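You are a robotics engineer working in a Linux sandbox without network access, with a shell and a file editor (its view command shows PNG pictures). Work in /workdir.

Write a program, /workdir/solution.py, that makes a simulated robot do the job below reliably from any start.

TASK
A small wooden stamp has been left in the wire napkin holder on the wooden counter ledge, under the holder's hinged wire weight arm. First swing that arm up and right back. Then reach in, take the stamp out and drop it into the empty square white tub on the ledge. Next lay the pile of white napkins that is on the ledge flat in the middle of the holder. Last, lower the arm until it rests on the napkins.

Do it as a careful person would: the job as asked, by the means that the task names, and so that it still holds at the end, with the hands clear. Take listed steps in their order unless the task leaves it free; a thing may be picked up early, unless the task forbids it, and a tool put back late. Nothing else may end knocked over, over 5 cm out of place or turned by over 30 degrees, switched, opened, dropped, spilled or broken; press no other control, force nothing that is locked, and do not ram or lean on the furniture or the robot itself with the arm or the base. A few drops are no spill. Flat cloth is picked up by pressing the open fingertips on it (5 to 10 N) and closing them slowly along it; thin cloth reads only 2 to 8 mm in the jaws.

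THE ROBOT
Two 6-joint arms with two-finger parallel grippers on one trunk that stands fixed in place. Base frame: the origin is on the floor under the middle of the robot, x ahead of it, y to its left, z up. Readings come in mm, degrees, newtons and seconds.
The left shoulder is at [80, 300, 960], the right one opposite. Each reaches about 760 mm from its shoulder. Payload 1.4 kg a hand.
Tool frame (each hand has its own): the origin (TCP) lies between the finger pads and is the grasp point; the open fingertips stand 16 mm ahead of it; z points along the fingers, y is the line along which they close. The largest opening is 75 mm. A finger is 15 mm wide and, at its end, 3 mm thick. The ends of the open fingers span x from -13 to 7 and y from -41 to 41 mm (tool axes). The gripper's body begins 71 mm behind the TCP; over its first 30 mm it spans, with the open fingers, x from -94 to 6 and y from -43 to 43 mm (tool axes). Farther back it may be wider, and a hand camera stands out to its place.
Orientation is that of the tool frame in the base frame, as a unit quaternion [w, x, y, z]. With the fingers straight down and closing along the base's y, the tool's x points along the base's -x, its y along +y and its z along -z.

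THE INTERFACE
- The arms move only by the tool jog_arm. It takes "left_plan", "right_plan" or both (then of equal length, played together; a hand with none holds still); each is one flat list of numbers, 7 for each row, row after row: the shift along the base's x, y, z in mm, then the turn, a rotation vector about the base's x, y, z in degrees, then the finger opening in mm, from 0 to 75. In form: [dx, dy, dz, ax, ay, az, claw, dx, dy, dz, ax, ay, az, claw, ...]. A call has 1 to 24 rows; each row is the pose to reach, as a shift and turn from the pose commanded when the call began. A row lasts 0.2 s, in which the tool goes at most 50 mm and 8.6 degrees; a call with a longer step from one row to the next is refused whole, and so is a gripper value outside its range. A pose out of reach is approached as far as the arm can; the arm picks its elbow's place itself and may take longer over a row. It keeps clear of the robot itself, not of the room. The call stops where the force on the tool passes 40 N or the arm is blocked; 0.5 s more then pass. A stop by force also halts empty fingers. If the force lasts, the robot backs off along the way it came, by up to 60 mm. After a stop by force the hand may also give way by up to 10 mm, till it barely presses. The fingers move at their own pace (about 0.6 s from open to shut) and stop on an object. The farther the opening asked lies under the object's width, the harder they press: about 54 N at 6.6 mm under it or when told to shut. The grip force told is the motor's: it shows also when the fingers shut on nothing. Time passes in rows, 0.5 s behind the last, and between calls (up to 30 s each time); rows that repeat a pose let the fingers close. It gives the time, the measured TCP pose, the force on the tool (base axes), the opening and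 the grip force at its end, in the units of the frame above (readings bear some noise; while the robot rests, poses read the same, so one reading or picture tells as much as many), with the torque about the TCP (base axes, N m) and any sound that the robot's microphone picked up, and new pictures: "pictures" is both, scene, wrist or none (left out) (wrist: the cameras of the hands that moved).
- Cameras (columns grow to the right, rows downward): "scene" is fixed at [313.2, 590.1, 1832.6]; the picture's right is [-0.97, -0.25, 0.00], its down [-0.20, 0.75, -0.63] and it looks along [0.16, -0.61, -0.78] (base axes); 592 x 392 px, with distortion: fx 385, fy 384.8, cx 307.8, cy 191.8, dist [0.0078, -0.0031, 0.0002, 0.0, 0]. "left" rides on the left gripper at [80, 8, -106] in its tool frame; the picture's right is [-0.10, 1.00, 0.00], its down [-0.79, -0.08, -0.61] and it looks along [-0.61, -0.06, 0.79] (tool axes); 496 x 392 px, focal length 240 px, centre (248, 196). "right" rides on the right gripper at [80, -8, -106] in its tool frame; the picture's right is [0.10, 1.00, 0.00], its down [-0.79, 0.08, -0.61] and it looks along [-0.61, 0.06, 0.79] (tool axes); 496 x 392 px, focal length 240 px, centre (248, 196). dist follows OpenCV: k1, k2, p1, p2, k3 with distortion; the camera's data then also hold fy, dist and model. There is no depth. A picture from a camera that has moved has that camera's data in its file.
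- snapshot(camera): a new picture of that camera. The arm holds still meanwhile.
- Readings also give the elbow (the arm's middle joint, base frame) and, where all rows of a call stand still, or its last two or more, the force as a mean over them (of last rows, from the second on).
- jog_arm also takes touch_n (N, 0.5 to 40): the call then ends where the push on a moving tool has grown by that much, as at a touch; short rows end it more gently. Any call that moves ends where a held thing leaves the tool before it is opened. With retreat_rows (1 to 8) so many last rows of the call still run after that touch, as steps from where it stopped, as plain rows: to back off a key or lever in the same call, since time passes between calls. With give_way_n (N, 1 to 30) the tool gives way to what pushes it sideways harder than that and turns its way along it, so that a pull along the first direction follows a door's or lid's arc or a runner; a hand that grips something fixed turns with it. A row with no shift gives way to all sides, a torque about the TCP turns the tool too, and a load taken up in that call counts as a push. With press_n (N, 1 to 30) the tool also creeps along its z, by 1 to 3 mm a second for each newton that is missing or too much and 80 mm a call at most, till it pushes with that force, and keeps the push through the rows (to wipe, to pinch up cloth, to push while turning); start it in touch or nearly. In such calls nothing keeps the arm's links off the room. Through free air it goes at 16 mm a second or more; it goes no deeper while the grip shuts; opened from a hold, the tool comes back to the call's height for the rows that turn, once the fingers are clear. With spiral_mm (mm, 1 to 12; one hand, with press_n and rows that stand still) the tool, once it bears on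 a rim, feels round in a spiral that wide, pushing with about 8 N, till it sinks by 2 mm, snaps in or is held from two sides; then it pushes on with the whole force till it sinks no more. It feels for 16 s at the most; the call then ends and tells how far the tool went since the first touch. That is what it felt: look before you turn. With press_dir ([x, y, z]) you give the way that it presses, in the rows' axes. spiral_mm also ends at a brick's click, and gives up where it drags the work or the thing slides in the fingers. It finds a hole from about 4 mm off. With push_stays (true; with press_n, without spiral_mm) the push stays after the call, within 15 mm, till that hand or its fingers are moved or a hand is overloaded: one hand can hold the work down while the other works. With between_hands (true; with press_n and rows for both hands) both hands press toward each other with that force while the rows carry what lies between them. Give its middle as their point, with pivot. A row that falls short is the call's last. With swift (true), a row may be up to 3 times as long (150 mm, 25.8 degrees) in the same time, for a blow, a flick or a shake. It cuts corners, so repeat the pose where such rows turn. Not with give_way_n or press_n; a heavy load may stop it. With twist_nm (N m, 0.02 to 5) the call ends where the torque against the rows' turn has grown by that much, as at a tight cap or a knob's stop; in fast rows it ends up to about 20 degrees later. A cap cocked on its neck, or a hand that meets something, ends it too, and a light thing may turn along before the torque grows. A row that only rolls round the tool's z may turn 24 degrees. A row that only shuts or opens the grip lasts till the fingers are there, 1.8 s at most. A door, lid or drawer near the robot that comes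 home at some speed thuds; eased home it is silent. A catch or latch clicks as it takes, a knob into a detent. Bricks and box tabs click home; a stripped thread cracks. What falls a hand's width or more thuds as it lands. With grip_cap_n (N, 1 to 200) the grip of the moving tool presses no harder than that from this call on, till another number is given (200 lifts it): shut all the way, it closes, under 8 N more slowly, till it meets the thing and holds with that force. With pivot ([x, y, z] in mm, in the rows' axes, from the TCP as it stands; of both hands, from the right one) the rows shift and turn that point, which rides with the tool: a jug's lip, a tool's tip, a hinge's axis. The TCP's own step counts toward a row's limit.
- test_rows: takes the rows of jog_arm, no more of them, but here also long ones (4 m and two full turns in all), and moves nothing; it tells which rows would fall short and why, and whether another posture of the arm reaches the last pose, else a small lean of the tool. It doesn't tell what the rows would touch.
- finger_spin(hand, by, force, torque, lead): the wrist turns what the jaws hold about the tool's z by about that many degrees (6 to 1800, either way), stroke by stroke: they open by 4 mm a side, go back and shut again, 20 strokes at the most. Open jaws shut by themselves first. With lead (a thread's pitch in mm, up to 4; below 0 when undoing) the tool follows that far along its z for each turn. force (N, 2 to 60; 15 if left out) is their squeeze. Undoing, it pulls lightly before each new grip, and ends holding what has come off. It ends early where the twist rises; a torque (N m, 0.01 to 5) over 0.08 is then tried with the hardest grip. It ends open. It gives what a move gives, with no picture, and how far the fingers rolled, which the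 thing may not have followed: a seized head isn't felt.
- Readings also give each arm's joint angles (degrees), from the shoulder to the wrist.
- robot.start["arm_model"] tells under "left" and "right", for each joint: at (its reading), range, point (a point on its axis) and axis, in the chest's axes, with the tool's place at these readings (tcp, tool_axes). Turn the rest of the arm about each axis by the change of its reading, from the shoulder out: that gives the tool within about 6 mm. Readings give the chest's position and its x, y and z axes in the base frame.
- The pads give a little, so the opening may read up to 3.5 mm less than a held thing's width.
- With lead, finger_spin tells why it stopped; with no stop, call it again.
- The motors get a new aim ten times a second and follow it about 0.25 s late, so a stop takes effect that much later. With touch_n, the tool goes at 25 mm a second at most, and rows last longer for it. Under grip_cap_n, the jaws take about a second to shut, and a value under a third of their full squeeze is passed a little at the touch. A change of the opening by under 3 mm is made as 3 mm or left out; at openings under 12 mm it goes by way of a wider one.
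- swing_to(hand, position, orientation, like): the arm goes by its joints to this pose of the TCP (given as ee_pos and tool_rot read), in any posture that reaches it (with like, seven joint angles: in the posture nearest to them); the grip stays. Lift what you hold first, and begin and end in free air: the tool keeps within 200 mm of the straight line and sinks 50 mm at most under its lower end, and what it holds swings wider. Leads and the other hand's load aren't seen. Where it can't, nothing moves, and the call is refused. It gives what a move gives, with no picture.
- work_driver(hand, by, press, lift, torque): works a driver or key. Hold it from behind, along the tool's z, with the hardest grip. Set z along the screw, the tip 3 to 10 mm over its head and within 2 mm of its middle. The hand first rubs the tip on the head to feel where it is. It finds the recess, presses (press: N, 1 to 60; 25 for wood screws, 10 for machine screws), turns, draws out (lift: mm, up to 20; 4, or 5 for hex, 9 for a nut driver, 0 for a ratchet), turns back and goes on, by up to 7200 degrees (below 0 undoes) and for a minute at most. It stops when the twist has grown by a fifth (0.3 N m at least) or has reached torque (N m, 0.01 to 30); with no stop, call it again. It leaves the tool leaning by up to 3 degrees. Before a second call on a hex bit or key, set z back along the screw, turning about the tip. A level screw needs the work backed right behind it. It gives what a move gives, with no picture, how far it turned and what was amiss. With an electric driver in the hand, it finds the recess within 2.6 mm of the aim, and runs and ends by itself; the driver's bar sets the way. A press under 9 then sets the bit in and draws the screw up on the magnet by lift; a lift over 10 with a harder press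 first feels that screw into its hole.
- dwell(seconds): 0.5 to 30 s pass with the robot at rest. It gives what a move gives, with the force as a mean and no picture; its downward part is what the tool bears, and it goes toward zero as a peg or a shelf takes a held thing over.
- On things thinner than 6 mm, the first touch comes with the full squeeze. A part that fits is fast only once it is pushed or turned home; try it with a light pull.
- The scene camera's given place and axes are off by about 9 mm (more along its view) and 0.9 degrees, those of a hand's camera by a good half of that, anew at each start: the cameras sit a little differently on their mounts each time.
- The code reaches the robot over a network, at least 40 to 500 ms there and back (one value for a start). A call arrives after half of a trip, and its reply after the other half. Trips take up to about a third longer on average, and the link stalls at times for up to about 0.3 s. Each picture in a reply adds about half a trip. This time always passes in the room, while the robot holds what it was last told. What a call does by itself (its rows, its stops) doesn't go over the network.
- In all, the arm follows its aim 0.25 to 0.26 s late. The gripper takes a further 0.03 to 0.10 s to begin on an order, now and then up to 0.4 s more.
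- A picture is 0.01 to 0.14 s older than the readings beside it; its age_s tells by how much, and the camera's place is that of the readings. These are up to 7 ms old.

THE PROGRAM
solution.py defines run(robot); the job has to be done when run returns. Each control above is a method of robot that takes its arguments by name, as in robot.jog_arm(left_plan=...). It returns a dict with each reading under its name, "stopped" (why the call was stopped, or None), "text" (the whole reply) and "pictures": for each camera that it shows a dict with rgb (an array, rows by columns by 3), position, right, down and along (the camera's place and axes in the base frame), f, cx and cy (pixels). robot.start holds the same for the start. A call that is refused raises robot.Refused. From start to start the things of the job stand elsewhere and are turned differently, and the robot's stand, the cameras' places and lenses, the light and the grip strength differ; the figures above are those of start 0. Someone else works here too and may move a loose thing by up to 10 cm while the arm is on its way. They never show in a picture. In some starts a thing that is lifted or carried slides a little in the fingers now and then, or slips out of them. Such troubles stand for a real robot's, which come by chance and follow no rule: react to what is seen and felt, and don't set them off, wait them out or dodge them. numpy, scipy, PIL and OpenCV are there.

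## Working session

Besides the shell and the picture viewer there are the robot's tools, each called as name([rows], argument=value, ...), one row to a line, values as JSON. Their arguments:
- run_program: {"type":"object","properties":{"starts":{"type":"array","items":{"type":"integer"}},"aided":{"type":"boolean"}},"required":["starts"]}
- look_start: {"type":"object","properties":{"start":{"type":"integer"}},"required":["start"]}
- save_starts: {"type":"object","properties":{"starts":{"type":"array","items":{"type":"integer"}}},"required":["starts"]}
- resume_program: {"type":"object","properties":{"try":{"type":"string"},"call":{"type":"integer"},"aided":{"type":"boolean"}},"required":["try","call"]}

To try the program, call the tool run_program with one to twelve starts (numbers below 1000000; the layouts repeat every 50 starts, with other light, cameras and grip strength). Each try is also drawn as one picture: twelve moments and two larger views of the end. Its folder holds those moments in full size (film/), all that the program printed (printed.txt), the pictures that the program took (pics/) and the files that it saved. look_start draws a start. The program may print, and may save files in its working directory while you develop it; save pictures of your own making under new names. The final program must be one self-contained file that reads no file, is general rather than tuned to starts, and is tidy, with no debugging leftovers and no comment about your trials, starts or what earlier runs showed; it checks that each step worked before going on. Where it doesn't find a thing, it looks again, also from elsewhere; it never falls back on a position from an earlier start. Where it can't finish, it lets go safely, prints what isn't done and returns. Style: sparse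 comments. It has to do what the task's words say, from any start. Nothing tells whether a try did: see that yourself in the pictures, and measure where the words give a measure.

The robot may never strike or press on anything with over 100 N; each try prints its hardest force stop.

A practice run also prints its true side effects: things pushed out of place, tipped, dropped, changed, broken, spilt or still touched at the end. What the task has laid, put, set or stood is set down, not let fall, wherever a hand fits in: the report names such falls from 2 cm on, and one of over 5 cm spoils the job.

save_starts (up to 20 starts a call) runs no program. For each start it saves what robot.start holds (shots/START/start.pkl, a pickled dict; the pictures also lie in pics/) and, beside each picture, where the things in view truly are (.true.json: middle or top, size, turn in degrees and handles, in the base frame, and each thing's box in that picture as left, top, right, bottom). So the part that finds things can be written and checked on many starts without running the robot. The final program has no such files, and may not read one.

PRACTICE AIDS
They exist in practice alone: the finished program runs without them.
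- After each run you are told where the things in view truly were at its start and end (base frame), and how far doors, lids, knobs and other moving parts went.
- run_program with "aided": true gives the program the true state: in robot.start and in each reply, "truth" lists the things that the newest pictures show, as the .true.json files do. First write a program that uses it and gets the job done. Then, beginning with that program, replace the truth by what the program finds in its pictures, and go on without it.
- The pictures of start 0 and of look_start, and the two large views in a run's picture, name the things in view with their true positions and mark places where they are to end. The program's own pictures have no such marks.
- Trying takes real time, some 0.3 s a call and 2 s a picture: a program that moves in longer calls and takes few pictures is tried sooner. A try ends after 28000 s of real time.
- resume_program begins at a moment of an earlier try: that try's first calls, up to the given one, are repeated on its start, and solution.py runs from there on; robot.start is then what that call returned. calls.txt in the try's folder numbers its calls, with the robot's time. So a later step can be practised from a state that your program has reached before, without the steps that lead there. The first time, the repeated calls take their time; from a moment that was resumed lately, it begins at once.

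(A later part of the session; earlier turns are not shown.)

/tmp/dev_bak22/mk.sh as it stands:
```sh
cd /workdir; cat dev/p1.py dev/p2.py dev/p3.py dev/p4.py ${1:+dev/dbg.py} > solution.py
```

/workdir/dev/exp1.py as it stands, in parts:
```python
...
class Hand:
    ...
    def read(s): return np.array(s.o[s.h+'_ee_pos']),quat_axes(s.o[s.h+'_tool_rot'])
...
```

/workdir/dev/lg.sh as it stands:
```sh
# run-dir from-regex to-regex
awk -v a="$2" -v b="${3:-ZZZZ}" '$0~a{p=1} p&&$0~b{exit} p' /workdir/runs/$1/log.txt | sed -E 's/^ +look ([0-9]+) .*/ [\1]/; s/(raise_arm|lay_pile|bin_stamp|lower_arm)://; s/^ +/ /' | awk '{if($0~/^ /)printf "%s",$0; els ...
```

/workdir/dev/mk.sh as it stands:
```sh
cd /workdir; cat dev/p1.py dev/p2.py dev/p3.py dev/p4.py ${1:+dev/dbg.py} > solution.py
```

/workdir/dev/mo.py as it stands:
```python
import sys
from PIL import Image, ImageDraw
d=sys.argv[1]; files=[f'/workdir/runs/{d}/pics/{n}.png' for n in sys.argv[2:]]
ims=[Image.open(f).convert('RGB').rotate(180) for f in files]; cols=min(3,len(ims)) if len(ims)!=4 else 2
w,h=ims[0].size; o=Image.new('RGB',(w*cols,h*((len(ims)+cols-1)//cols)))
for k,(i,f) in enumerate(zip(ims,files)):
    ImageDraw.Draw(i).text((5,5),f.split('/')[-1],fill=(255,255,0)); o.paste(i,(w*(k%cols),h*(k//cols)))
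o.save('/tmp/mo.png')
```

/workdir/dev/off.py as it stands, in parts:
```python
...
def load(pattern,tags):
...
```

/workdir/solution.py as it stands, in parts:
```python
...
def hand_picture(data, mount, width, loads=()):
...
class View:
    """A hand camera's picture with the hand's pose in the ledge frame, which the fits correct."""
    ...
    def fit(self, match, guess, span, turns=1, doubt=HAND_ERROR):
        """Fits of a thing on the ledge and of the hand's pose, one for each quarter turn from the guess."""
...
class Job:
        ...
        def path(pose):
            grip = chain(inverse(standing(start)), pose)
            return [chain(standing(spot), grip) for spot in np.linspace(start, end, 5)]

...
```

View /tmp/mo.png

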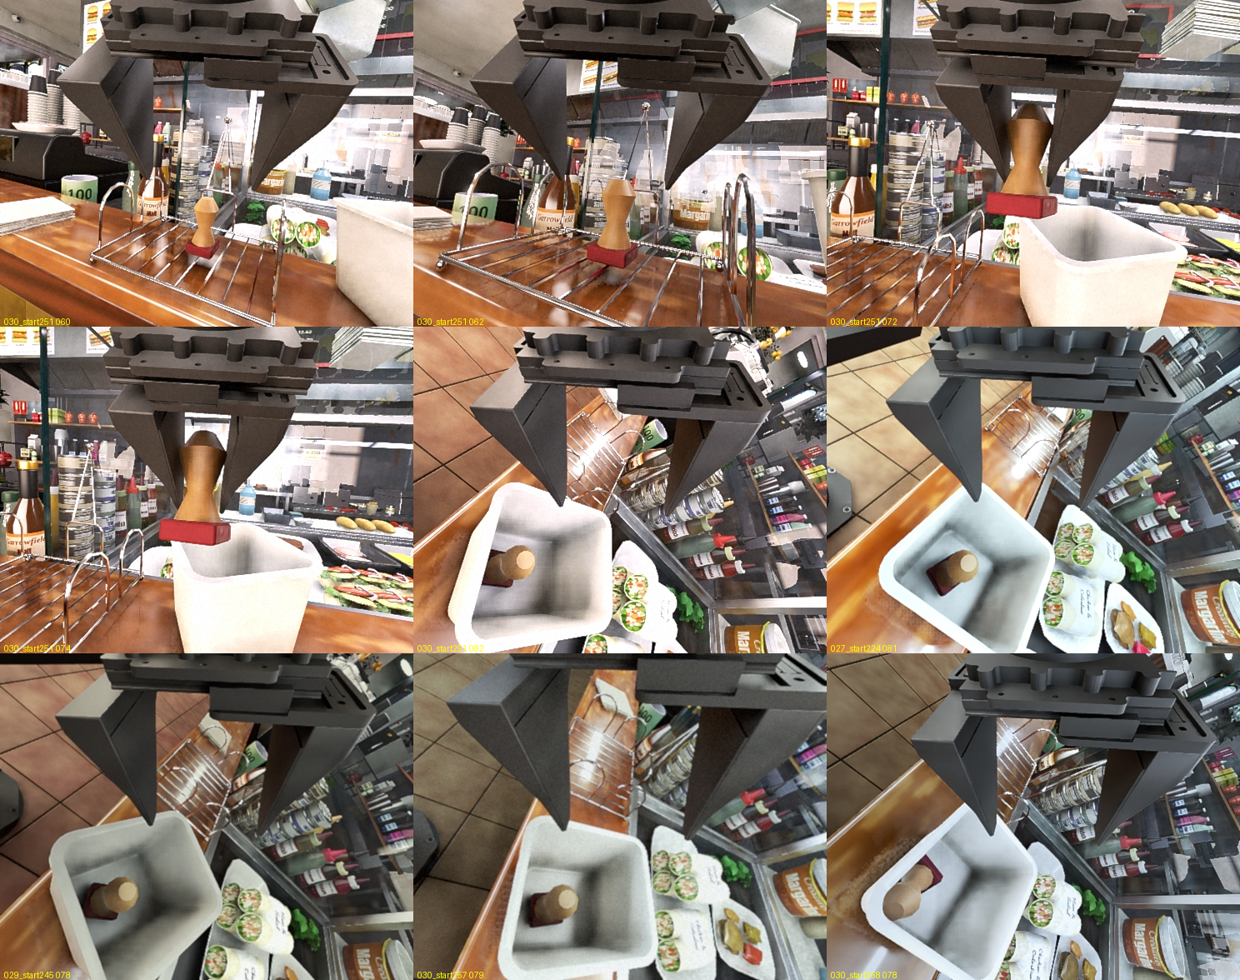

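```bash
cd /workdir && python - <<'E'
import glob,re,numpy as np
n=0
for f in sorted(glob.glob('runs/0*/log.txt')):
    if int(f[5:8])<14: continue
    n+=1
    L=open(f).read().split('\n'); last={}
    for i,l in enumerate(L):
        if 'TRUE' in l:
            for k,p,y in re.findall(r'(tub|holder) \(([^)]*)\) y(\S+)',l):
                p=np.array(p.split()+[y],float)
                if k in last and np.linalg.norm((p-last[k])[:2])>9:
                    print(f.split('/')[1],k,last[k][:2],'shift',np.round(p-last[k])[[0,1,3]],re.sub(r' lag.*','',L[i+1])[:90])
                last[k]=p
print(n)
E
sh dev/mk.sh d
```

```text
015_start1 holder [ 1.9 -1.2] shift [ -24. -106.   23.] R bin_stamp:17 (-35 -111 146) p43
015_start1 tub [   7.1 -196. ] shift [ 10. -65.  -4.] R bin_stamp:17 (-35 -111 146) p43
015_start1 holder [ -22. -107.] shift [  5. -70.   7.] R bin_stamp:19/approach:4 (8.5 -183 159) p38
015_start1 tub [  17.5 -261. ] shift [ -3. -78.   7.] R bin_stamp:19/approach:4 (8.5 -183 159) p38
015_start1 holder [ -17.2 -177. ] shift [ -5. -78.   4.] R bin_stamp:19/approach:4 (17.1 -259 161) p36
015_start1 tub [  14.5 -339. ] shift [ -1. -82.   5.] R bin_stamp:19/approach:4 (17.1 -259 161) p36
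015_start1 holder [ -22. -255.] shift [  0. -77.   2.] R bin_stamp:19/approach:4 (17.5 -333 173) p33
015_start1 tub [  13.2 -421. ] shift [ -0. -81.   2.] R bin_stamp:19/approach:4 (17.5 -333 173) p33
015_start1 holder [ -22. -332.] shift [ 1. 12. 43.] R bin_stamp:19/approach:4 (63 -258 173) p25
015_start3 tub [  28. -186.] shift [-10.  -9.   1.] R bin_stamp:22 (31 -203 94) p44
015_start3 holder [1.  0.9] shift [ 9. -0. -1.] R lower_arm:13 (-40 -17.4 123) p29
015_start4 tub [ -26. -246.] shift [ -9. -13.   4.] R bin_stamp:22 (-23 -232 80) p45
015_start8 holder [ 2.  -0.2] shift [ -2. -47.   7.] R bin_stamp:17 (-7.2 -187 166) p34
015_start8 tub [  30. -227.] shift [-9. -2.  2.] R bin_stamp:22 (29 -181 101) p39
019_start13 holder [ 1. -0.] shift [-19.   4.  -2.] FAILED the left hand was stopped (stopped in row 20 (left hand): the held thing left the t
019_start17 tub [   7. -353.] shift [-12.   2.  -1.] R bin_stamp:6/drop_stamp:12 (10.9 -387 82) p42
019_start23 tub [ -24. -293.] shift [-13.   1.  -1.] R bin_stamp:6/drop_stamp:12 (-29 -299 85) p43
019_start24 tub [  27. -352.] shift [-12.   0.  -1.] R bin_stamp:6/drop_stamp:12 (22 -217 95) p27
020_start24 tub [  27. -352.] shift [-10.   1.  -1.] R bin_stamp:6/drop_stamp:12 (27 -217 99) p27
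020_start26 tub [  21. -224.] shift [-13.   5.   0.] R bin_stamp:6/drop_stamp:12 (11.5 -177 84) p42
020_start33 tub [  -5.3 -238. ] shift [-6. -9.  1.] R bin_stamp:6/drop_stamp:12 (-11.4 -165 95) p27
021_start74 tub [  27. -352.] shift [ -4. -13.   1.] R bin_stamp:6/drop_stamp:12 (31 -327 96) p27
021_start82 tub [ -31. -219.] shift [ 44. -74.   0.] R bin_stamp:5/take_stamp:10/view_holder:4 (-112 -21 135) p48
021_start85 tub [ -12.5 -277. ] shift [ 20. -64.   0.] R bin_stamp:5/take_stamp:10/view_holder:4 (-113 -51 135) p48
022_start133 tub [  -5.3 -238. ] shift [-12. -10.   2.] R bin_stamp:6/drop_stamp:12 (-3.7 -255 97) p27
022_start83 tub [  -5.3 -238. ] shift [ -8. -13.   3.] R bin_stamp:6/drop_stamp:12 (-4.4 -258 96) p27
022_start88 tub [  -3.6 -371. ] shift [ -9. -10.   2.] R bin_stamp:6/drop_stamp:12 (-2.8 -362 84) p39
023_start90 tub [   8.7 -230. ] shift [-8. 29.  0.] R bin_stamp:5/view_holder:4 (-121 -113 138) p48
023_start90 tub [  -3.5 -199. ] shift [-11.  -1.  -4.] R bin_stamp:6/drop_stamp:12 (-3.4 -220 73) p47
023_start91 holder [1.1 1.9] shift [ -3. -18.   6.] R bin_stamp:5/take_stamp:5 (5.2 -89 34) p37
023_start91 holder [ -2.4 -18.9] shift [-31. -95.  42.] R bin_stamp:5/take_stamp:5 (37 -116 55) p39
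023_start91 tub [  22. -232.] shift [ 17. -61.  -9.] R bin_stamp:5/take_stamp:5 (37 -116 55) p39
023_start91 holder [ -31. -111.] shift [ 16. -24. -20.] R bin_stamp:5/take_stamp:5 (50 -140 45) p34
023_start91 tub [  39. -294.] shift [ -1. -10.   1.] R bin_stamp:5/take_stamp:5 (50 -140 45) p34
023_start91 holder [ -16. -139.] shift [ -2. -12.   2.] R bin_stamp:5/take_stamp:7 (43 -151 49) p33
023_start91 tub [  38. -309.] shift [  0. -12.  -1.] R bin_stamp:5/take_stamp:7 (43 -151 49) p33
023_start91 holder [ -17.8 -151. ] shift [ -2. -29.   2.] R bin_stamp:5/take_stamp:14 (49 -166 62) p33
023_start91 tub [  38. -321.] shift [  1. -30.  -1.] R bin_stamp:5/take_stamp:14 (49 -166 62) p33
023_start91 holder [ -19.9 -180. ] shift [  1. -44.  55.] FAILED the right hand was stopped (stopped in row 6 (right hand): the held thing left the 
023_start91 tub [  39. -351.] shift [  0. -29.   0.] FAILED the right hand was stopped (stopped in row 6 (right hand): the held thing left the 
023_start91 holder [ -19.1 -224. ] shift [-30.   0.   1.] R withdraw:7 (-40 -166 141) p39
023_start91 holder [ -50. -221.] shift [ 2. 11.  0.] R withdraw:10/park_all:5 (-271 -259 179) p50
023_start94 holder [1.9 1.1] shift [ -1. -14.   6.] R bin_stamp:5/take_stamp:5 (-25 -64 36) p42
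023_start94 holder [  1. -15.] shift [ -4. -19.   6.] R bin_stamp:5/take_stamp:5 (14.9 -95 33) p31
023_start94 holder [ -2.6 -35. ] shift [  2. -15.  -1.] R bin_stamp:5/take_stamp:5 (16.7 -110 32) p31
023_start94 tub [   2.2 -220. ] shift [12.  4.  1.] R bin_stamp:6/drop_stamp:10 (0.8 -216 78) p44
023_start96 holder [-0.8 -4. ] shift [16. -1.  3.] R bin_stamp:5/take_stamp:5 (50 -1.4 55) p31
023_start96 holder [13.9  2.6] shift [-6. -9. -4.] R withdraw:7 (33 -9.5 60) p29
024_start99 tub [   4.3 -181. ] shift [11. -3.  7.] R bin_stamp:6/drop_stamp:10 (9.0 -172 71) p48
91
```

run_program(starts=[251,151], aided=true)

```text
start 251: the program ran to its end; ended at 280 s after 141 calls; force stops 0; side effects: none; picture: runs/031_start251/film.png
truly, at the start (base frame, mm): napkin weight arm middle [598.0, 106.0, 1030.0], turned to 32.1 degrees (shut 0.0, open 130.0); loyalty stamp middle [590.0, 95.0, 994.0], turned 6.0 degrees; plastic tub middle [619.0, -88.0, 996.0], turned -57.0 degrees; napkin pile middle [524.0, 392.0, 954.0], turned 84.0 degrees; wire napkin holder middle [592.0, 106.0, 991.0], turned 6.0 degrees; vinegar bottle middle [706.0, 285.0, 979.0], turned -49.0 degrees; oil bottle middle [732.0, 375.0, 943.0], turned 6.0 degrees; tip tin middle [687.0, 522.0, 913.0], turned -44.0 degrees
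truly, at the end (base frame, mm): napkin weight arm middle [606.0, 105.0, 998.0], turned to 5.8 degrees (shut 0.0, open 130.0); plastic tub middle [619.0, -88.0, 996.0], turned -57.0 degrees; napkin pile middle [599.0, 104.0, 968.0], turned 93.0 degrees; wire napkin holder middle [597.0, 104.0, 991.0], turned 5.0 degrees; vinegar bottle middle [706.0, 285.0, 979.0], turned -49.0 degrees
truly, parts that move: napkin weight arm turns from 0 (shut) to 130 (open) degrees: 32.1 at the start, 5.8 to 121.8 on the way, 5.8 at the end
All done.

start 151: the program ran to its end; ended at 284 s after 138 calls; force stops 0; side effects: none; picture: runs/031_start151/film.png
truly, at the start (base frame, mm): napkin weight arm middle [598.0, 106.0, 1030.0], turned to 32.1 degrees (shut 0.0, open 130.0); loyalty stamp middle [590.0, 95.0, 994.0], turned 6.0 degrees; plastic tub middle [619.0, -88.0, 996.0], turned -57.0 degrees; napkin pile middle [524.0, 392.0, 954.0], turned 84.0 degrees; wire napkin holder middle [592.0, 106.0, 991.0], turned 6.0 degrees; vinegar bottle middle [706.0, 285.0, 979.0], turned -49.0 degrees; oil bottle middle [732.0, 375.0, 943.0], turned 6.0 degrees; tip tin middle [687.0, 522.0, 913.0], turned -44.0 degrees
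truly, at the end (base frame, mm): napkin weight arm middle [606.0, 104.0, 998.0], turned to 5.8 degrees (shut 0.0, open 130.0); loyalty stamp middle [601.0, -128.0, 984.0], turned -19.0 degrees; plastic tub middle [611.0, -95.0, 996.0], turned -58.0 degrees; napkin pile middle [597.0, 104.0, 968.0], turned 94.0 degrees; wire napkin holder middle [596.0, 103.0, 991.0], turned 6.0 degrees; vinegar bottle middle [706.0, 285.0, 979.0], turned -49.0 degrees
truly, parts that move: napkin weight arm turns from 0 (shut) to 130 (open) degrees: 32.1 at the start, 5.8 to 121 on the way, 5.8 at the end
All done.
```

```bash
cd /workdir && cp /tmp/final_v2.py solution.py && for s in 251 151; do echo == $s; awk '/bin_stamp/{p=1} /lay_pile/{exit} p' runs/031_start$s/log.txt | sed -E 's/bin_stamp:[0-9]+\///; s/ t0//g; s/err \([^)]*\) //' | grep -v look | cut -c1-120; done; ls runs/031_start151/pics/*_right.png | tail -3; ls runs/031_start151/film runs/030_start251/film | tr '\n' ' '
```

```text
== 251
L view_side:2/park_all:5 (-252 199 198) p47 lag (1.0 -1.0 -0.8) w74.9
R view_side:3 (-139 -296 177) p50 lag (-0.6 -0.2 1.2) w74.9
   fit tub (5.9 -218 116) q 0.98
R view_holder:4 (-114 -60 135) p42 lag (0.3 1.2 0.4) w74.9
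   fit holder (0.6 -19.0 -0.2) q 1.05
   find stamp (-2.5 -9.8 1.0) q 0.72
   find stamp (-29 -18.9 15.7) q 0.29
R take_stamp:3 (-49 -45 93) p30 lag (0.2 -0.7 -0.7) w74.9
   fit holder (1.3 -21 1.1) q 1.02
   find stamp (-0.7 -9.2 90) q 0.69
   find stamp (-51 -38 19.3) q 0.15
R take_stamp:5 (6.7 -28 46) p30 lag (0.4 0.3 0.2) w59.8
R take_stamp:6 (7.1 -27 47) p30 lag (-0.4 -0.6 -1.0) w59.8
      TRUE stamp (-3.2 -11.7 48) y-1 t1
R take_stamp:7 (6.5 -28 42) p30 lag (0.2 0.1 4.3) w28.0
      TRUE arm 97.1 stamp (-28 -22 62) y0 t1
R take_stamp:14 (-20 -37 56) p31 lag (1.4 0.1 6.4) w28.0
      TRUE stamp (-14.6 -14.6 151) y9 t7
R take_stamp:15 (-5.1 -32 147) p22 lag (-1.1 -0.4 10.1) w28.0
      TRUE stamp (-15.8 -16.5 159) y9 t8
R take_stamp:15 (-6.1 -33 155) p21 lag (-0.1 1.0 2.3) w28.0
      TRUE stamp (-64 -171 169) y-16 t11
R drop_stamp:6/approach:4 (-53 -193 157) p41 lag (0.3 0.3 -1.7) w28.0
   fit tub (5.0 -225 207) q 0.76
      TRUE stamp (5.6 -201 77) y-15 t13
R drop_stamp:10 (13.2 -218 65) p42 lag (1.9 0.4 7.0) w28.0
      TRUE stamp (5.6 -201 76) y-15 t13
R drop_stamp:11 (13.5 -219 66) p42 lag (-0.2 0.6 -0.2) w28.0
      TRUE stamp (-16.3 -198 38) y34
R drop_stamp:12 (13.0 -219 65) p42 lag (0.2 1.1 0.2) w38.1
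R drop_stamp:13 (18.9 -216 152) p32 lag (-0.4 -0.5 -2.8) w38.1
R stamp_in_tub:6/approach:4 (-20 -194 183) p39 lag (0.2 0.9 -8.1) w74.9
   fit tub (6.5 -216 117) q 0.84
   share 0.03
== 151
L view_side:2/park_all:5 (-250 199 200) p46 lag (-0.6 -1.0 -2.7) w75.0
R view_side:3 (-140 -298 178) p50 lag (-0.3 -0.4 0.4) w75.0
   fit tub (6.6 -218 117) q 1.08
R view_holder:4 (-114 -62 136) p42 lag (-0.4 0.7 -0.8) w75.0
   fit holder (2.0 -21 0.3) q 0.95
   find stamp (-0.1 -9.5 -181) q 0.76
   find stamp (-29 -19.3 15.9) q 0.28
R take_stamp:3 (-44 -48 92) p30 lag (-1.0 0.6 -0.5) w75.0
   fit holder (2.9 -23 1.4) q 1.01
   find stamp (-1.1 -9.3 179) q 0.79
   find stamp (-57 -28 16.4) q 0.20
R take_stamp:5 (8.6 -30 48) p30 lag (-0.2 0.3 -0.9) w60.1
R take_stamp:6 (9.4 -30 50) p30 lag (-0.8 -0.7 -2.1) w60.1
      TRUE stamp (-1.2 -11.9 48) y0
R take_stamp:7 (8.8 -30 44) p30 lag (-0.2 -0.5 3.8) w27.9
      TRUE stamp (-29 -25 59) y0 t1
R take_stamp:14 (-19.5 -41 55) p31 lag (0.7 1.2 8.4) w27.9
      TRUE stamp (-15.9 -17.5 153) y10 t8
R take_stamp:15 (-6.0 -35 150) p22 lag (-0.3 0.5 6.8) w27.9
      TRUE stamp (-15.9 -17.5 161) y10 t9
R take_stamp:15 (-6.0 -35 159) p21 lag (-0.3 0.5 -2.3) w27.9
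      TRUE stamp (-64 -169 162) y-15 t11
R drop_stamp:6/approach:4 (-52 -192 151) p41 lag (-0.5 -0.5 3.8) w27.9
   fit tub (5.9 -219 117) q 0.85
      TRUE stamp (6.0 -197 78) y-14 t12
R drop_stamp:10 (16.4 -219 69) p41 lag (-0.2 -0.4 3.9) w27.9
      TRUE stamp (5.0 -197 79) y-14 t12
R drop_stamp:11 (15.6 -218 69) p41 lag (0.8 -0.7 -0.9) w27.9
      TRUE stamp (-14.9 -234 38) y-25 t54 tub (-1.6 -202 50) y-64
R drop_stamp:12 (15.9 -218 69) p41 lag (0.5 -0.6 -0.7) w38.1
R drop_stamp:13 (18.4 -219 164) p30 lag (1.4 0.1 -14.9) w38.1
R stamp_in_tub:6/approach:4 (-19.4 -194 173) p40 lag (0.3 0.1 2.1) w75.0
   fit tub (-2.3 -224 116) q 0.88
   share 0.06
runs/031_start151/pics/063_right.png
runs/031_start151/pics/074_right.png
runs/031_start151/pics/082_right.png
runs/030_start251/film: 00_0s.png 01_17s.png 02_38s.png 03_55s.png 04_73s.png 05_97s.png 06_119s.png 07_146s.png 08_174s.png 09_211s.png 10_248s.png 11_286s.png  runs/031_start151/film: 00_0s.png 01_18s.png 02_38s.png 03_57s.png 04_73s.png 05_94s.png 06_119s.png 07_145s.png 08_175s.png 09_207s.png 10_244s.png 11_284s.png 
```

```bash
cd /workdir && sh dev/mk.sh && cmp solution.py /tmp/final_v2.py && cmp solution.py runs/030_start258/solution.py && echo same && grep -n "#" solution.py
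```

```text
same
573:            # A thing that only shifts between the closing fingers also stops the call.
695:            # Against the glass only the very tips get at the ball, so it is taken anew once it is clear.
956:        # Only steep fingers bring their pads down on the paper, and they have to stay over the ledge.
```

run_program(starts=[40259,51310,62413,73516,84619,95724,106828,217930,328033,439134,540221,651326], aided=false)

```text
start 40259: the program ran to its end; ended at 279 s after 131 calls; force stops 0; side effects: none; picture: runs/032_start40259/film.png
truly, at the start (base frame, mm): napkin weight arm middle [592.0, 21.0, 1035.0], turned to 32.1 degrees (shut 0.0, open 130.0); loyalty stamp middle [584.0, 10.0, 999.0], turned 3.0 degrees; plastic tub middle [621.0, -258.0, 1001.0], turned 14.0 degrees; napkin pile middle [545.0, 284.0, 959.0], turned 15.0 degrees; wire napkin holder middle [586.0, 20.0, 996.0], turned 3.0 degrees; tip tin middle [704.0, 431.0, 918.0], turned -47.0 degrees; vinegar bottle middle [710.0, 193.0, 984.0], turned -52.0 degrees; oil bottle middle [741.0, 282.0, 948.0], turned 3.0 degrees
truly, at the end (base frame, mm): napkin weight arm middle [602.0, 20.0, 1003.0], turned to 5.8 degrees (shut 0.0, open 130.0); plastic tub middle [621.0, -258.0, 1001.0], turned 14.0 degrees; napkin pile middle [595.0, 20.0, 973.0], turned -1.0 degrees; wire napkin holder middle [593.0, 20.0, 996.0], turned 3.0 degrees; vinegar bottle middle [710.0, 193.0, 984.0], turned -52.0 degrees
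truly, parts that move: napkin weight arm turns from 0 (shut) to 130 (open) degrees: 32.1 at the start, 5.8 to 121.2 on the way, 5.8 at the end
All done.

start 51310: the program ran to its end; ended at 339 s after 144 calls; force stops 0; side effects: none; picture: runs/032_start51310/film.png
truly, at the start (base frame, mm): napkin weight arm middle [591.0, -62.0, 1032.0], turned to 32.1 degrees (shut 0.0, open 130.0); loyalty stamp middle [582.0, -71.0, 996.0], turned -4.0 degrees; plastic tub middle [572.0, -309.0, 998.0], turned 90.0 degrees; napkin pile middle [603.0, 295.0, 956.0], turned -78.0 degrees; wire napkin holder middle [585.0, -61.0, 994.0], turned -4.0 degrees; tip tin middle [750.0, 333.0, 916.0], turned -54.0 degrees; oil bottle middle [770.0, 181.0, 946.0], turned -4.0 degrees; vinegar bottle middle [729.0, 96.0, 981.0], turned -59.0 degrees
truly, at the end (base frame, mm): napkin weight arm middle [604.0, -60.0, 1000.0], turned to 5.8 degrees (shut 0.0, open 130.0); loyalty stamp middle [556.0, -316.0, 986.0], turned 16.0 degrees; plastic tub middle [572.0, -309.0, 998.0], turned 90.0 degrees; napkin pile middle [602.0, -59.0, 970.0], turned -95.0 degrees; wire napkin holder middle [595.0, -59.0, 994.0], turned -4.0 degrees
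truly, parts that move: napkin weight arm turns from 0 (shut) to 130 (open) degrees: 32.1 at the start, 5.8 to 121.2 on the way, 5.8 at the end
All done.

start 62413: the program ran to its end; ended at 312 s after 140 calls; force stops 0; side effects: none; picture: runs/032_start62413/film.png
truly, at the start (base frame, mm): napkin weight arm middle [603.0, 62.0, 1034.0], turned to 32.1 degrees (shut 0.0, open 130.0); loyalty stamp middle [595.0, 51.0, 998.0], turned 3.0 degrees; plastic tub middle [594.0, -137.0, 1000.0], turned 168.0 degrees; napkin pile middle [607.0, 259.0, 958.0], turned 92.0 degrees; wire napkin holder middle [597.0, 62.0, 995.0], turned 3.0 degrees; vinegar bottle middle [722.0, 234.0, 983.0], turned -52.0 degrees; oil bottle middle [753.0, 322.0, 947.0], turned 3.0 degrees; salmon tin middle [803.0, 206.0, 913.0], turned -22.0 degrees; salmon tin middle [804.0, 206.0, 874.0], turned -64.0 degrees; salmon tin middle [803.0, 206.0, 952.0], turned -20.0 degrees; salmon tin middle [804.0, 206.0, 991.0], turned -29.0 degrees; salmon tin middle [803.0, 206.0, 1030.0], turned -54.0 degrees; sauce bottle middle [836.0, 302.0, 972.0], turned -47.0 degrees
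truly, at the end (base frame, mm): napkin weight arm middle [614.0, 61.0, 1002.0], turned to 5.8 degrees (shut 0.0, open 130.0); loyalty stamp middle [578.0, -169.0, 988.0], turned 12.0 degrees; plastic tub middle [590.0, -166.0, 1000.0], turned 168.0 degrees; napkin pile middle [608.0, 60.0, 972.0], turned 90.0 degrees; wire napkin holder middle [605.0, 60.0, 995.0], turned 2.0 degrees; vinegar bottle middle [722.0, 234.0, 983.0], turned -52.0 degrees
truly, parts that move: napkin weight arm turns from 0 (shut) to 130 (open) degrees: 32.1 at the start, 5.8 to 121.5 on the way, 5.8 at the end
All done.

start 73516: the program ran to its end; ended at 273 s after 133 calls; force stops 0; side effects: none; picture: runs/032_start73516/film.png
truly, at the start (base frame, mm): napkin weight arm middle [611.0, 4.0, 1033.0], turned to 32.1 degrees (shut 0.0, open 130.0); loyalty stamp middle [603.0, -6.0, 997.0], turned 1.0 degrees; plastic tub middle [617.0, -329.0, 999.0], turned -17.0 degrees; napkin pile middle [601.0, 197.0, 957.0], turned 164.0 degrees; wire napkin holder middle [605.0, 4.0, 995.0], turned 1.0 degrees; vinegar bottle middle [735.0, 173.0, 982.0], turned -54.0 degrees; oil bottle middle [769.0, 260.0, 947.0], turned 1.0 degrees; salmon tin middle [815.0, 142.0, 913.0], turned -24.0 degrees; salmon tin middle [816.0, 142.0, 874.0], turned -65.0 degrees
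truly, at the end (base frame, mm): napkin weight arm middle [622.0, 0.0, 1001.0], turned to 5.8 degrees (shut 0.0, open 130.0); loyalty stamp middle [601.0, -331.0, 987.0], turned 15.0 degrees; plastic tub middle [617.0, -329.0, 999.0], turned -17.0 degrees; napkin pile middle [619.0, -1.0, 971.0], turned 178.0 degrees; wire napkin holder middle [612.0, 0.0, 995.0], turned -1.0 degrees
truly, parts that move: napkin weight arm turns from 0 (shut) to 130 (open) degrees: 32.1 at the start, 5.8 to 120.3 on the way, 5.8 at the end
All done.

start 84619: the program ran to its end; ended at 316 s after 138 calls; force stops 0; side effects: none; picture: runs/032_start84619/film.png
truly, at the start (base frame, mm): napkin weight arm middle [609.0, -36.0, 1044.0], turned to 32.1 degrees (shut 0.0, open 130.0); loyalty stamp middle [600.0, -46.0, 1008.0], turned 0.0 degrees; plastic tub middle [608.0, -310.0, 1010.0], turned 52.0 degrees; napkin pile middle [562.0, 230.0, 968.0], turned -172.0 degrees; wire napkin holder middle [602.0, -36.0, 1006.0], turned 0.0 degrees; tip tin middle [739.0, 369.0, 928.0], turned -50.0 degrees; vinegar bottle middle [735.0, 131.0, 993.0], turned -55.0 degrees
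truly, at the end (base frame, mm): napkin weight arm middle [620.0, -34.0, 1012.0], turned to 5.8 degrees (shut 0.0, open 130.0); loyalty stamp middle [604.0, -316.0, 998.0], turned 17.0 degrees; plastic tub middle [607.0, -312.0, 1010.0], turned 53.0 degrees; napkin pile middle [614.0, -31.0, 982.0], turned 177.0 degrees; wire napkin holder middle [611.0, -34.0, 1006.0], turned 0.0 degrees
truly, parts that move: napkin weight arm turns from 0 (shut) to 130 (open) degrees: 32.1 at the start, 5.8 to 119.6 on the way, 5.8 at the end
All done.

start 95724: the program ran to its end; ended at 299 s after 137 calls; force stops 0; side effects: none; picture: runs/032_start95724/film.png
truly, at the start (base frame, mm): napkin weight arm middle [590.0, 118.0, 1048.0], turned to 32.1 degrees (shut 0.0, open 130.0); loyalty stamp middle [580.0, 109.0, 1013.0], turned -7.0 degrees; plastic tub middle [569.0, -234.0, 1015.0], turned 77.0 degrees; napkin pile middle [614.0, 327.0, 973.0], turned -1.0 degrees; wire napkin holder middle [584.0, 119.0, 1010.0], turned -7.0 degrees; vinegar bottle middle [735.0, 269.0, 998.0], turned -62.0 degrees; oil bottle middle [780.0, 351.0, 962.0], turned -7.0 degrees; one-dollar coin middle [512.0, -633.0, 966.0], turned 83.0 degrees; fifty-cent coin middle [467.0, -673.0, 966.0], turned -43.0 degrees; salmon tin middle [810.0, 228.0, 928.0], turned -31.0 degrees; tip tin middle [769.0, 505.0, 932.0], turned -57.0 degrees; salmon tin middle [810.0, 228.0, 967.0], turned -29.0 degrees; salmon tin middle [811.0, 228.0, 1006.0], turned -38.0 degrees; salmon tin middle [810.0, 228.0, 1045.0], turned -64.0 degrees
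truly, at the end (base frame, mm): napkin weight arm middle [600.0, 118.0, 1017.0], turned to 5.8 degrees (shut 0.0, open 130.0); loyalty stamp middle [546.0, -229.0, 1003.0], turned 20.0 degrees; plastic tub middle [565.0, -232.0, 1015.0], turned 76.0 degrees; napkin pile middle [590.0, 122.0, 987.0], turned -8.0 degrees; wire napkin holder middle [590.0, 119.0, 1010.0], turned -7.0 degrees; one-dollar coin middle [512.0, -633.0, 966.0], turned 83.0 degrees; fifty-cent coin middle [467.0, -673.0, 966.0], turned -43.0 degrees; vinegar bottle middle [735.0, 269.0, 998.0], turned -62.0 degrees
truly, parts that move: napkin weight arm turns from 0 (shut) to 130 (open) degrees: 32.1 at the start, 5.8 to 120.5 on the way, 5.8 at the end
All done.

start 106828: the program ran to its end; ended at 285 s after 145 calls; force stops 0; side effects: none; picture: runs/032_start106828/film.png
truly, at the start (base frame, mm): napkin weight arm middle [616.0, -36.0, 1041.0], turned to 32.1 degrees (shut 0.0, open 130.0); loyalty stamp middle [606.0, -45.0, 1006.0], turned -5.0 degrees; plastic tub middle [593.0, -303.0, 1008.0], turned 145.0 degrees; napkin pile middle [600.0, 218.0, 966.0], turned 52.0 degrees; wire napkin holder middle [609.0, -36.0, 1003.0], turned -5.0 degrees; tip tin middle [781.0, 356.0, 925.0], turned -55.0 degrees; vinegar bottle middle [756.0, 119.0, 991.0], turned -60.0 degrees; oil bottle middle [798.0, 203.0, 955.0], turned -5.0 degrees
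truly, at the end (base frame, mm): napkin weight arm middle [626.0, -33.0, 1010.0], turned to 5.8 degrees (shut 0.0, open 130.0); loyalty stamp middle [580.0, -307.0, 996.0], turned 2.0 degrees; plastic tub middle [592.0, -302.0, 1008.0], turned 146.0 degrees; napkin pile middle [616.0, -34.0, 980.0], turned 84.0 degrees; wire napkin holder middle [617.0, -33.0, 1003.0], turned -4.0 degrees
truly, parts that move: napkin weight arm turns from 0 (shut) to 130 (open) degrees: 32.1 at the start, 5.8 to 120.7 on the way, 5.8 at the end
All done.

start 217930: the program ran to its end; ended at 307 s after 140 calls; force stops 0; side effects: none; picture: runs/032_start217930/film.png
truly, at the start (base frame, mm): napkin weight arm middle [572.0, 33.0, 1041.0], turned to 32.1 degrees (shut 0.0, open 130.0); loyalty stamp middle [563.0, 23.0, 1006.0], turned 0.0 degrees; plastic tub middle [581.0, -164.0, 1008.0], turned 144.0 degrees; napkin pile middle [529.0, 282.0, 966.0], turned 86.0 degrees; wire napkin holder middle [566.0, 33.0, 1003.0], turned 0.0 degrees; vinegar bottle middle [697.0, 201.0, 991.0], turned -55.0 degrees; tip tin middle [701.0, 439.0, 925.0], turned -50.0 degrees; oil bottle middle [732.0, 288.0, 955.0], turned 0.0 degrees
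truly, at the end (base frame, mm): napkin weight arm middle [581.0, 32.0, 1010.0], turned to 5.8 degrees (shut 0.0, open 130.0); loyalty stamp middle [568.0, -164.0, 996.0], turned 11.0 degrees; plastic tub middle [578.0, -159.0, 1008.0], turned 146.0 degrees; napkin pile middle [570.0, 34.0, 980.0], turned 89.0 degrees; wire napkin holder middle [571.0, 32.0, 1003.0], turned 0.0 degrees; vinegar bottle middle [697.0, 201.0, 991.0], turned -55.0 degrees
truly, parts that move: napkin weight arm turns from 0 (shut) to 130 (open) degrees: 32.1 at the start, 5.8 to 121.4 on the way, 5.8 at the end
All done.

start 328033: the program ran to its end; ended at 258 s after 110 calls; force stops 0; side effects: none; picture: runs/032_start328033/film.png
truly, at the start (base frame, mm): napkin weight arm middle [610.0, 91.0, 1038.0], turned to 32.1 degrees (shut 0.0, open 130.0); loyalty stamp middle [602.0, 81.0, 1003.0], turned 4.0 degrees; plastic tub middle [614.0, -147.0, 1005.0], turned 57.0 degrees; napkin pile middle [577.0, 415.0, 963.0], turned 36.0 degrees; wire napkin holder middle [604.0, 91.0, 1000.0], turned 4.0 degrees; vinegar bottle middle [726.0, 266.0, 988.0], turned -51.0 degrees; oil bottle middle [755.0, 355.0, 952.0], turned 4.0 degrees; tip tin middle [715.0, 504.0, 922.0], turned -46.0 degrees; salmon tin middle [807.0, 240.0, 957.0], turned -18.0 degrees; salmon tin middle [807.0, 240.0, 996.0], turned -28.0 degrees; salmon tin middle [807.0, 240.0, 1035.0], turned -53.0 degrees; sauce bottle middle [837.0, 337.0, 977.0], turned -46.0 degrees
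truly, at the end (base frame, mm): napkin weight arm middle [689.0, 96.0, 1099.0], turned to 121.0 degrees (shut 0.0, open 130.0); plastic tub middle [612.0, -150.0, 1005.0], turned 58.0 degrees; napkin pile middle [577.0, 415.0, 963.0], turned 36.0 degrees; wire napkin holder middle [606.0, 90.0, 1000.0], turned 4.0 degrees; vinegar bottle middle [726.0, 266.0, 988.0], turned -51.0 degrees
truly, parts that move: napkin weight arm turns from 0 (shut) to 130 (open) degrees: 32.1 at the start, 32.1 to 121 on the way, 121 at the end
the stamp is not in the tub
the stamp is not in sight
the stamp is not in sight
the stamp is not in sight
the stamp is not in sight
the stamp is not in sight
Not done: bin stamp, lay pile, lower arm

start 439134: the program ran to its end; ended at 310 s after 146 calls; force stops 0; side effects: none; picture: runs/032_start439134/film.png
truly, at the start (base frame, mm): napkin weight arm middle [573.0, 73.0, 1038.0], turned to 32.1 degrees (shut 0.0, open 130.0); loyalty stamp middle [566.0, 62.0, 1002.0], turned 6.0 degrees; plastic tub middle [606.0, -297.0, 1004.0], turned 55.0 degrees; napkin pile middle [496.0, 438.0, 962.0], turned -66.0 degrees; wire napkin holder middle [567.0, 73.0, 1000.0], turned 6.0 degrees; vinegar bottle middle [681.0, 253.0, 987.0], turned -49.0 degrees; tip tin middle [660.0, 490.0, 922.0], turned -44.0 degrees; oil bottle middle [706.0, 343.0, 952.0], turned 6.0 degrees
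truly, at the end (base frame, mm): napkin weight arm middle [584.0, 72.0, 1006.0], turned to 5.8 degrees (shut 0.0, open 130.0); plastic tub middle [604.0, -301.0, 1004.0], turned 56.0 degrees; napkin pile middle [573.0, 76.0, 976.0], turned -84.0 degrees; wire napkin holder middle [574.0, 71.0, 1000.0], turned 6.0 degrees; vinegar bottle middle [681.0, 253.0, 987.0], turned -49.0 degrees; oil bottle middle [706.0, 343.0, 952.0], turned 6.0 degrees; salmon tin middle [764.0, 230.0, 1113.0], turned -1.0 degrees; tip tin middle [660.0, 490.0, 922.0], turned -44.0 degrees; salmon tin middle [765.0, 230.0, 1074.0], turned -83.0 degrees
truly, parts that move: napkin weight arm turns from 0 (shut) to 130 (open) degrees: 32.1 at the start, 5.7 to 120.4 on the way, 5.8 at the end
All done.

start 540221: the program ran to its end; ended at 299 s after 141 calls; force stops 0; side effects: none; picture: runs/032_start540221/film.png
truly, at the start (base frame, mm): napkin weight arm middle [538.0, -71.0, 1040.0], turned to 32.1 degrees (shut 0.0, open 130.0); loyalty stamp middle [529.0, -81.0, 1005.0], turned -5.0 degrees; plastic tub middle [487.0, -434.0, 1007.0], turned -123.0 degrees; napkin pile middle [566.0, 223.0, 965.0], turned -95.0 degrees; wire napkin holder middle [532.0, -71.0, 1002.0], turned -5.0 degrees; tip tin middle [702.0, 322.0, 924.0], turned -55.0 degrees; vinegar bottle middle [678.0, 85.0, 990.0], turned -60.0 degrees; oil bottle middle [720.0, 168.0, 954.0], turned -5.0 degrees
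truly, at the end (base frame, mm): napkin weight arm middle [548.0, -69.0, 1009.0], turned to 5.8 degrees (shut 0.0, open 130.0); loyalty stamp middle [477.0, -437.0, 995.0], turned -7.0 degrees; plastic tub middle [483.0, -437.0, 1007.0], turned -121.0 degrees; napkin pile middle [534.0, -69.0, 979.0], turned -96.0 degrees; wire napkin holder middle [538.0, -69.0, 1002.0], turned -5.0 degrees; tip tin middle [702.0, 322.0, 924.0], turned -55.0 degrees
truly, parts that move: napkin weight arm turns from 0 (shut) to 130 (open) degrees: 32.1 at the start, 5.8 to 120.4 on the way, 5.8 at the end
All done.

start 651326: the program ran to its end; ended at 298 s after 152 calls; force stops 0; side effects: none; picture: runs/032_start651326/film.png
truly, at the start (base frame, mm): napkin weight arm middle [552.0, 64.0, 1042.0], turned to 32.1 degrees (shut 0.0, open 130.0); loyalty stamp middle [544.0, 53.0, 1006.0], turned 5.0 degrees; plastic tub middle [584.0, -158.0, 1008.0], turned 162.0 degrees; napkin pile middle [491.0, 328.0, 966.0], turned 31.0 degrees; wire napkin holder middle [546.0, 64.0, 1004.0], turned 5.0 degrees; vinegar bottle middle [665.0, 240.0, 991.0], turned -50.0 degrees; tip tin middle [651.0, 478.0, 926.0], turned -45.0 degrees; oil bottle middle [693.0, 330.0, 956.0], turned 5.0 degrees; salmon tin middle [748.0, 215.0, 883.0], turned -62.0 degrees; salmon tin middle [746.0, 215.0, 922.0], turned -20.0 degrees
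truly, at the end (base frame, mm): napkin weight arm middle [560.0, 65.0, 1010.0], turned to 5.8 degrees (shut 0.0, open 130.0); loyalty stamp middle [578.0, -157.0, 996.0], turned 14.0 degrees; plastic tub middle [583.0, -157.0, 1008.0], turned 162.0 degrees; napkin pile middle [549.0, 73.0, 980.0], turned 4.0 degrees; wire napkin holder middle [550.0, 64.0, 1004.0], turned 4.0 degrees; vinegar bottle middle [665.0, 240.0, 991.0], turned -50.0 degrees; oil bottle middle [693.0, 330.0, 956.0], turned 5.0 degrees; tip tin middle [651.0, 478.0, 926.0], turned -45.0 degrees; salmon tin middle [747.0, 215.0, 1117.0], turned -3.0 degrees; salmon tin middle [748.0, 215.0, 1078.0], turned -85.0 degrees; salmon tin middle [747.0, 215.0, 1039.0], turned -52.0 degrees; salmon tin middle [747.0, 215.0, 1000.0], turned -27.0 degrees
truly, parts that move: napkin weight arm turns from 0 (shut) to 130 (open) degrees: 32.1 at the start, 5.8 to 121.2 on the way, 5.8 at the end
All done.
```

```bash
cd /workdir && n=$(ls runs/032_start328033/pics/*_right.png | xargs -n1 basename | sed 's/.png//' | tr '\n' ' '); echo $n; python dev/mo.py 032_start328033 $(echo $n | cut -d' ' -f7-10)
```

```text
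000_right 008_right 013_right 056_right 059_right 061_right 073_right 081_right 087_right 090_right 092_right 098_right 101_right 103_right 109_right 112_right 114_right 120_right 123_right 125_right 131_right 133_right 136_right
```

View /tmp/mo.png

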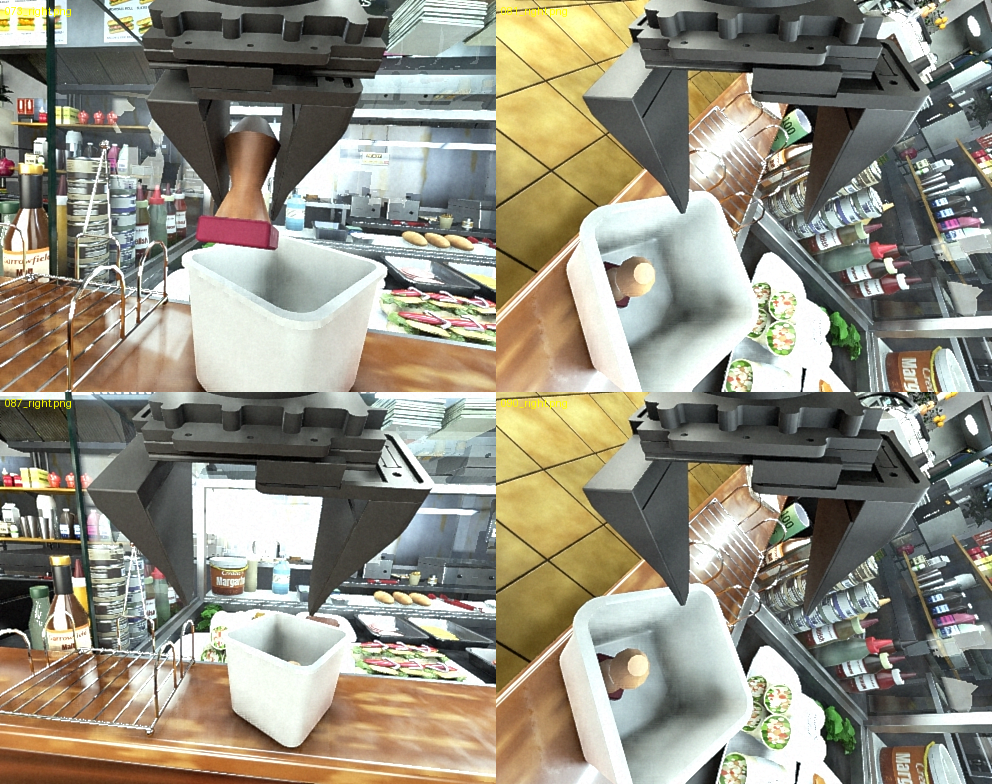

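```bash
cd /workdir && sh dev/mk.sh d
```

```text
(no output)
```

run_program(starts=[328033], aided=true)

```text
start 328033: the program ran to its end; ended at 253 s after 108 calls; force stops 0; side effects: none; picture: runs/033_start328033/film.png
truly, at the start (base frame, mm): napkin weight arm middle [610.0, 91.0, 1038.0], turned to 32.1 degrees (shut 0.0, open 130.0); loyalty stamp middle [602.0, 81.0, 1003.0], turned 4.0 degrees; plastic tub middle [614.0, -147.0, 1005.0], turned 57.0 degrees; napkin pile middle [577.0, 415.0, 963.0], turned 36.0 degrees; wire napkin holder middle [604.0, 91.0, 1000.0], turned 4.0 degrees; vinegar bottle middle [726.0, 266.0, 988.0], turned -51.0 degrees; oil bottle middle [755.0, 355.0, 952.0], turned 4.0 degrees; tip tin middle [715.0, 504.0, 922.0], turned -46.0 degrees; salmon tin middle [807.0, 240.0, 957.0], turned -18.0 degrees; salmon tin middle [807.0, 240.0, 996.0], turned -28.0 degrees; salmon tin middle [807.0, 240.0, 1035.0], turned -53.0 degrees; sauce bottle middle [837.0, 337.0, 977.0], turned -46.0 degrees
truly, at the end (base frame, mm): napkin weight arm middle [688.0, 96.0, 1099.0], turned to 121.3 degrees (shut 0.0, open 130.0); plastic tub middle [611.0, -152.0, 1005.0], turned 57.0 degrees; napkin pile middle [577.0, 415.0, 963.0], turned 36.0 degrees; wire napkin holder middle [605.0, 91.0, 1000.0], turned 4.0 degrees; vinegar bottle middle [726.0, 266.0, 988.0], turned -51.0 degrees
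truly, parts that move: napkin weight arm turns from 0 (shut) to 130 (open) degrees: 32.1 at the start, 32.1 to 121.3 on the way, 121.3 at the end
the stamp is not in the tub
the stamp is not in sight
the stamp is not in sight
the stamp is not in sight
the stamp is not in sight
the stamp is not in sight
Not done: bin stamp, lay pile, lower arm
```

```bash
cd /workdir && sh dev/mk.sh && grep -h "share" runs/033_start328033/log.txt | tr '\n' ' '; nproc; cat > dev/s1.py <<'E'
import sys,glob,pickle,numpy as np,cv2
sys.path.insert(0,'/workdir')
from solution import *
from multiprocessing import Pool
def one(f):
    out=[]
    try: L=pickle.load(open(f,'rb'))[0]
    except Exception as e: return out
    for i,e in enumerate(L):
        kind='in' if 'stamp_in_tub' in e['tag'] else 'side' if 'view_side' in e['tag'] and e['cam']=='right' else None
        if not kind or e['width']<60: continue
        v=View(hand_picture(e['pic'],e['mt'],e['width']),e['belief'],e['mt'])
        b=max(v.fit(match_tub,e['spots']['tub'],[40,100,20] if kind=='in' else [70,200,45],2),key=lambda f:f.score)
        T=e['truth']; d=np.array(T['loyalty stamp']['centre'])-T['plastic tub']['centre']
        out.append(dict(run=f.split('/')[-2],i=i,kind=kind,full=bool(np.hypot(*d[:2])<50 and d[2]<45),q=b.quality,pic=e['pic'],mt=e['mt'],width=e['width'],pose=b.pose,spot=b.spot))
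    return out
if __name__=='__main__':
    fs=[f for f in sorted(glob.glob('/workdir/runs/0*/log.pkl')) if int(f.split('/')[-2][:3])>=19]
    with Pool(4) as p: R=sum(p.map(one,fs,1),[])
    pickle.dump(R,open('/tmp/tubs.pkl','wb'))
    import collections; print(collections.Counter((r['kind'],r['full']) for r in R))
E
OMP_NUM_THREADS=1 OPENBLAS_NUM_THREADS=1 timeout 560 python dev/s1.py
```

```text
   share 0.01    share 0.00    share 0.01    share 0.01    share 0.00    share 0.00 2
Counter({('side', False): 107, ('in', True): 69, ('in', False): 50, ('side', True): 9})
```

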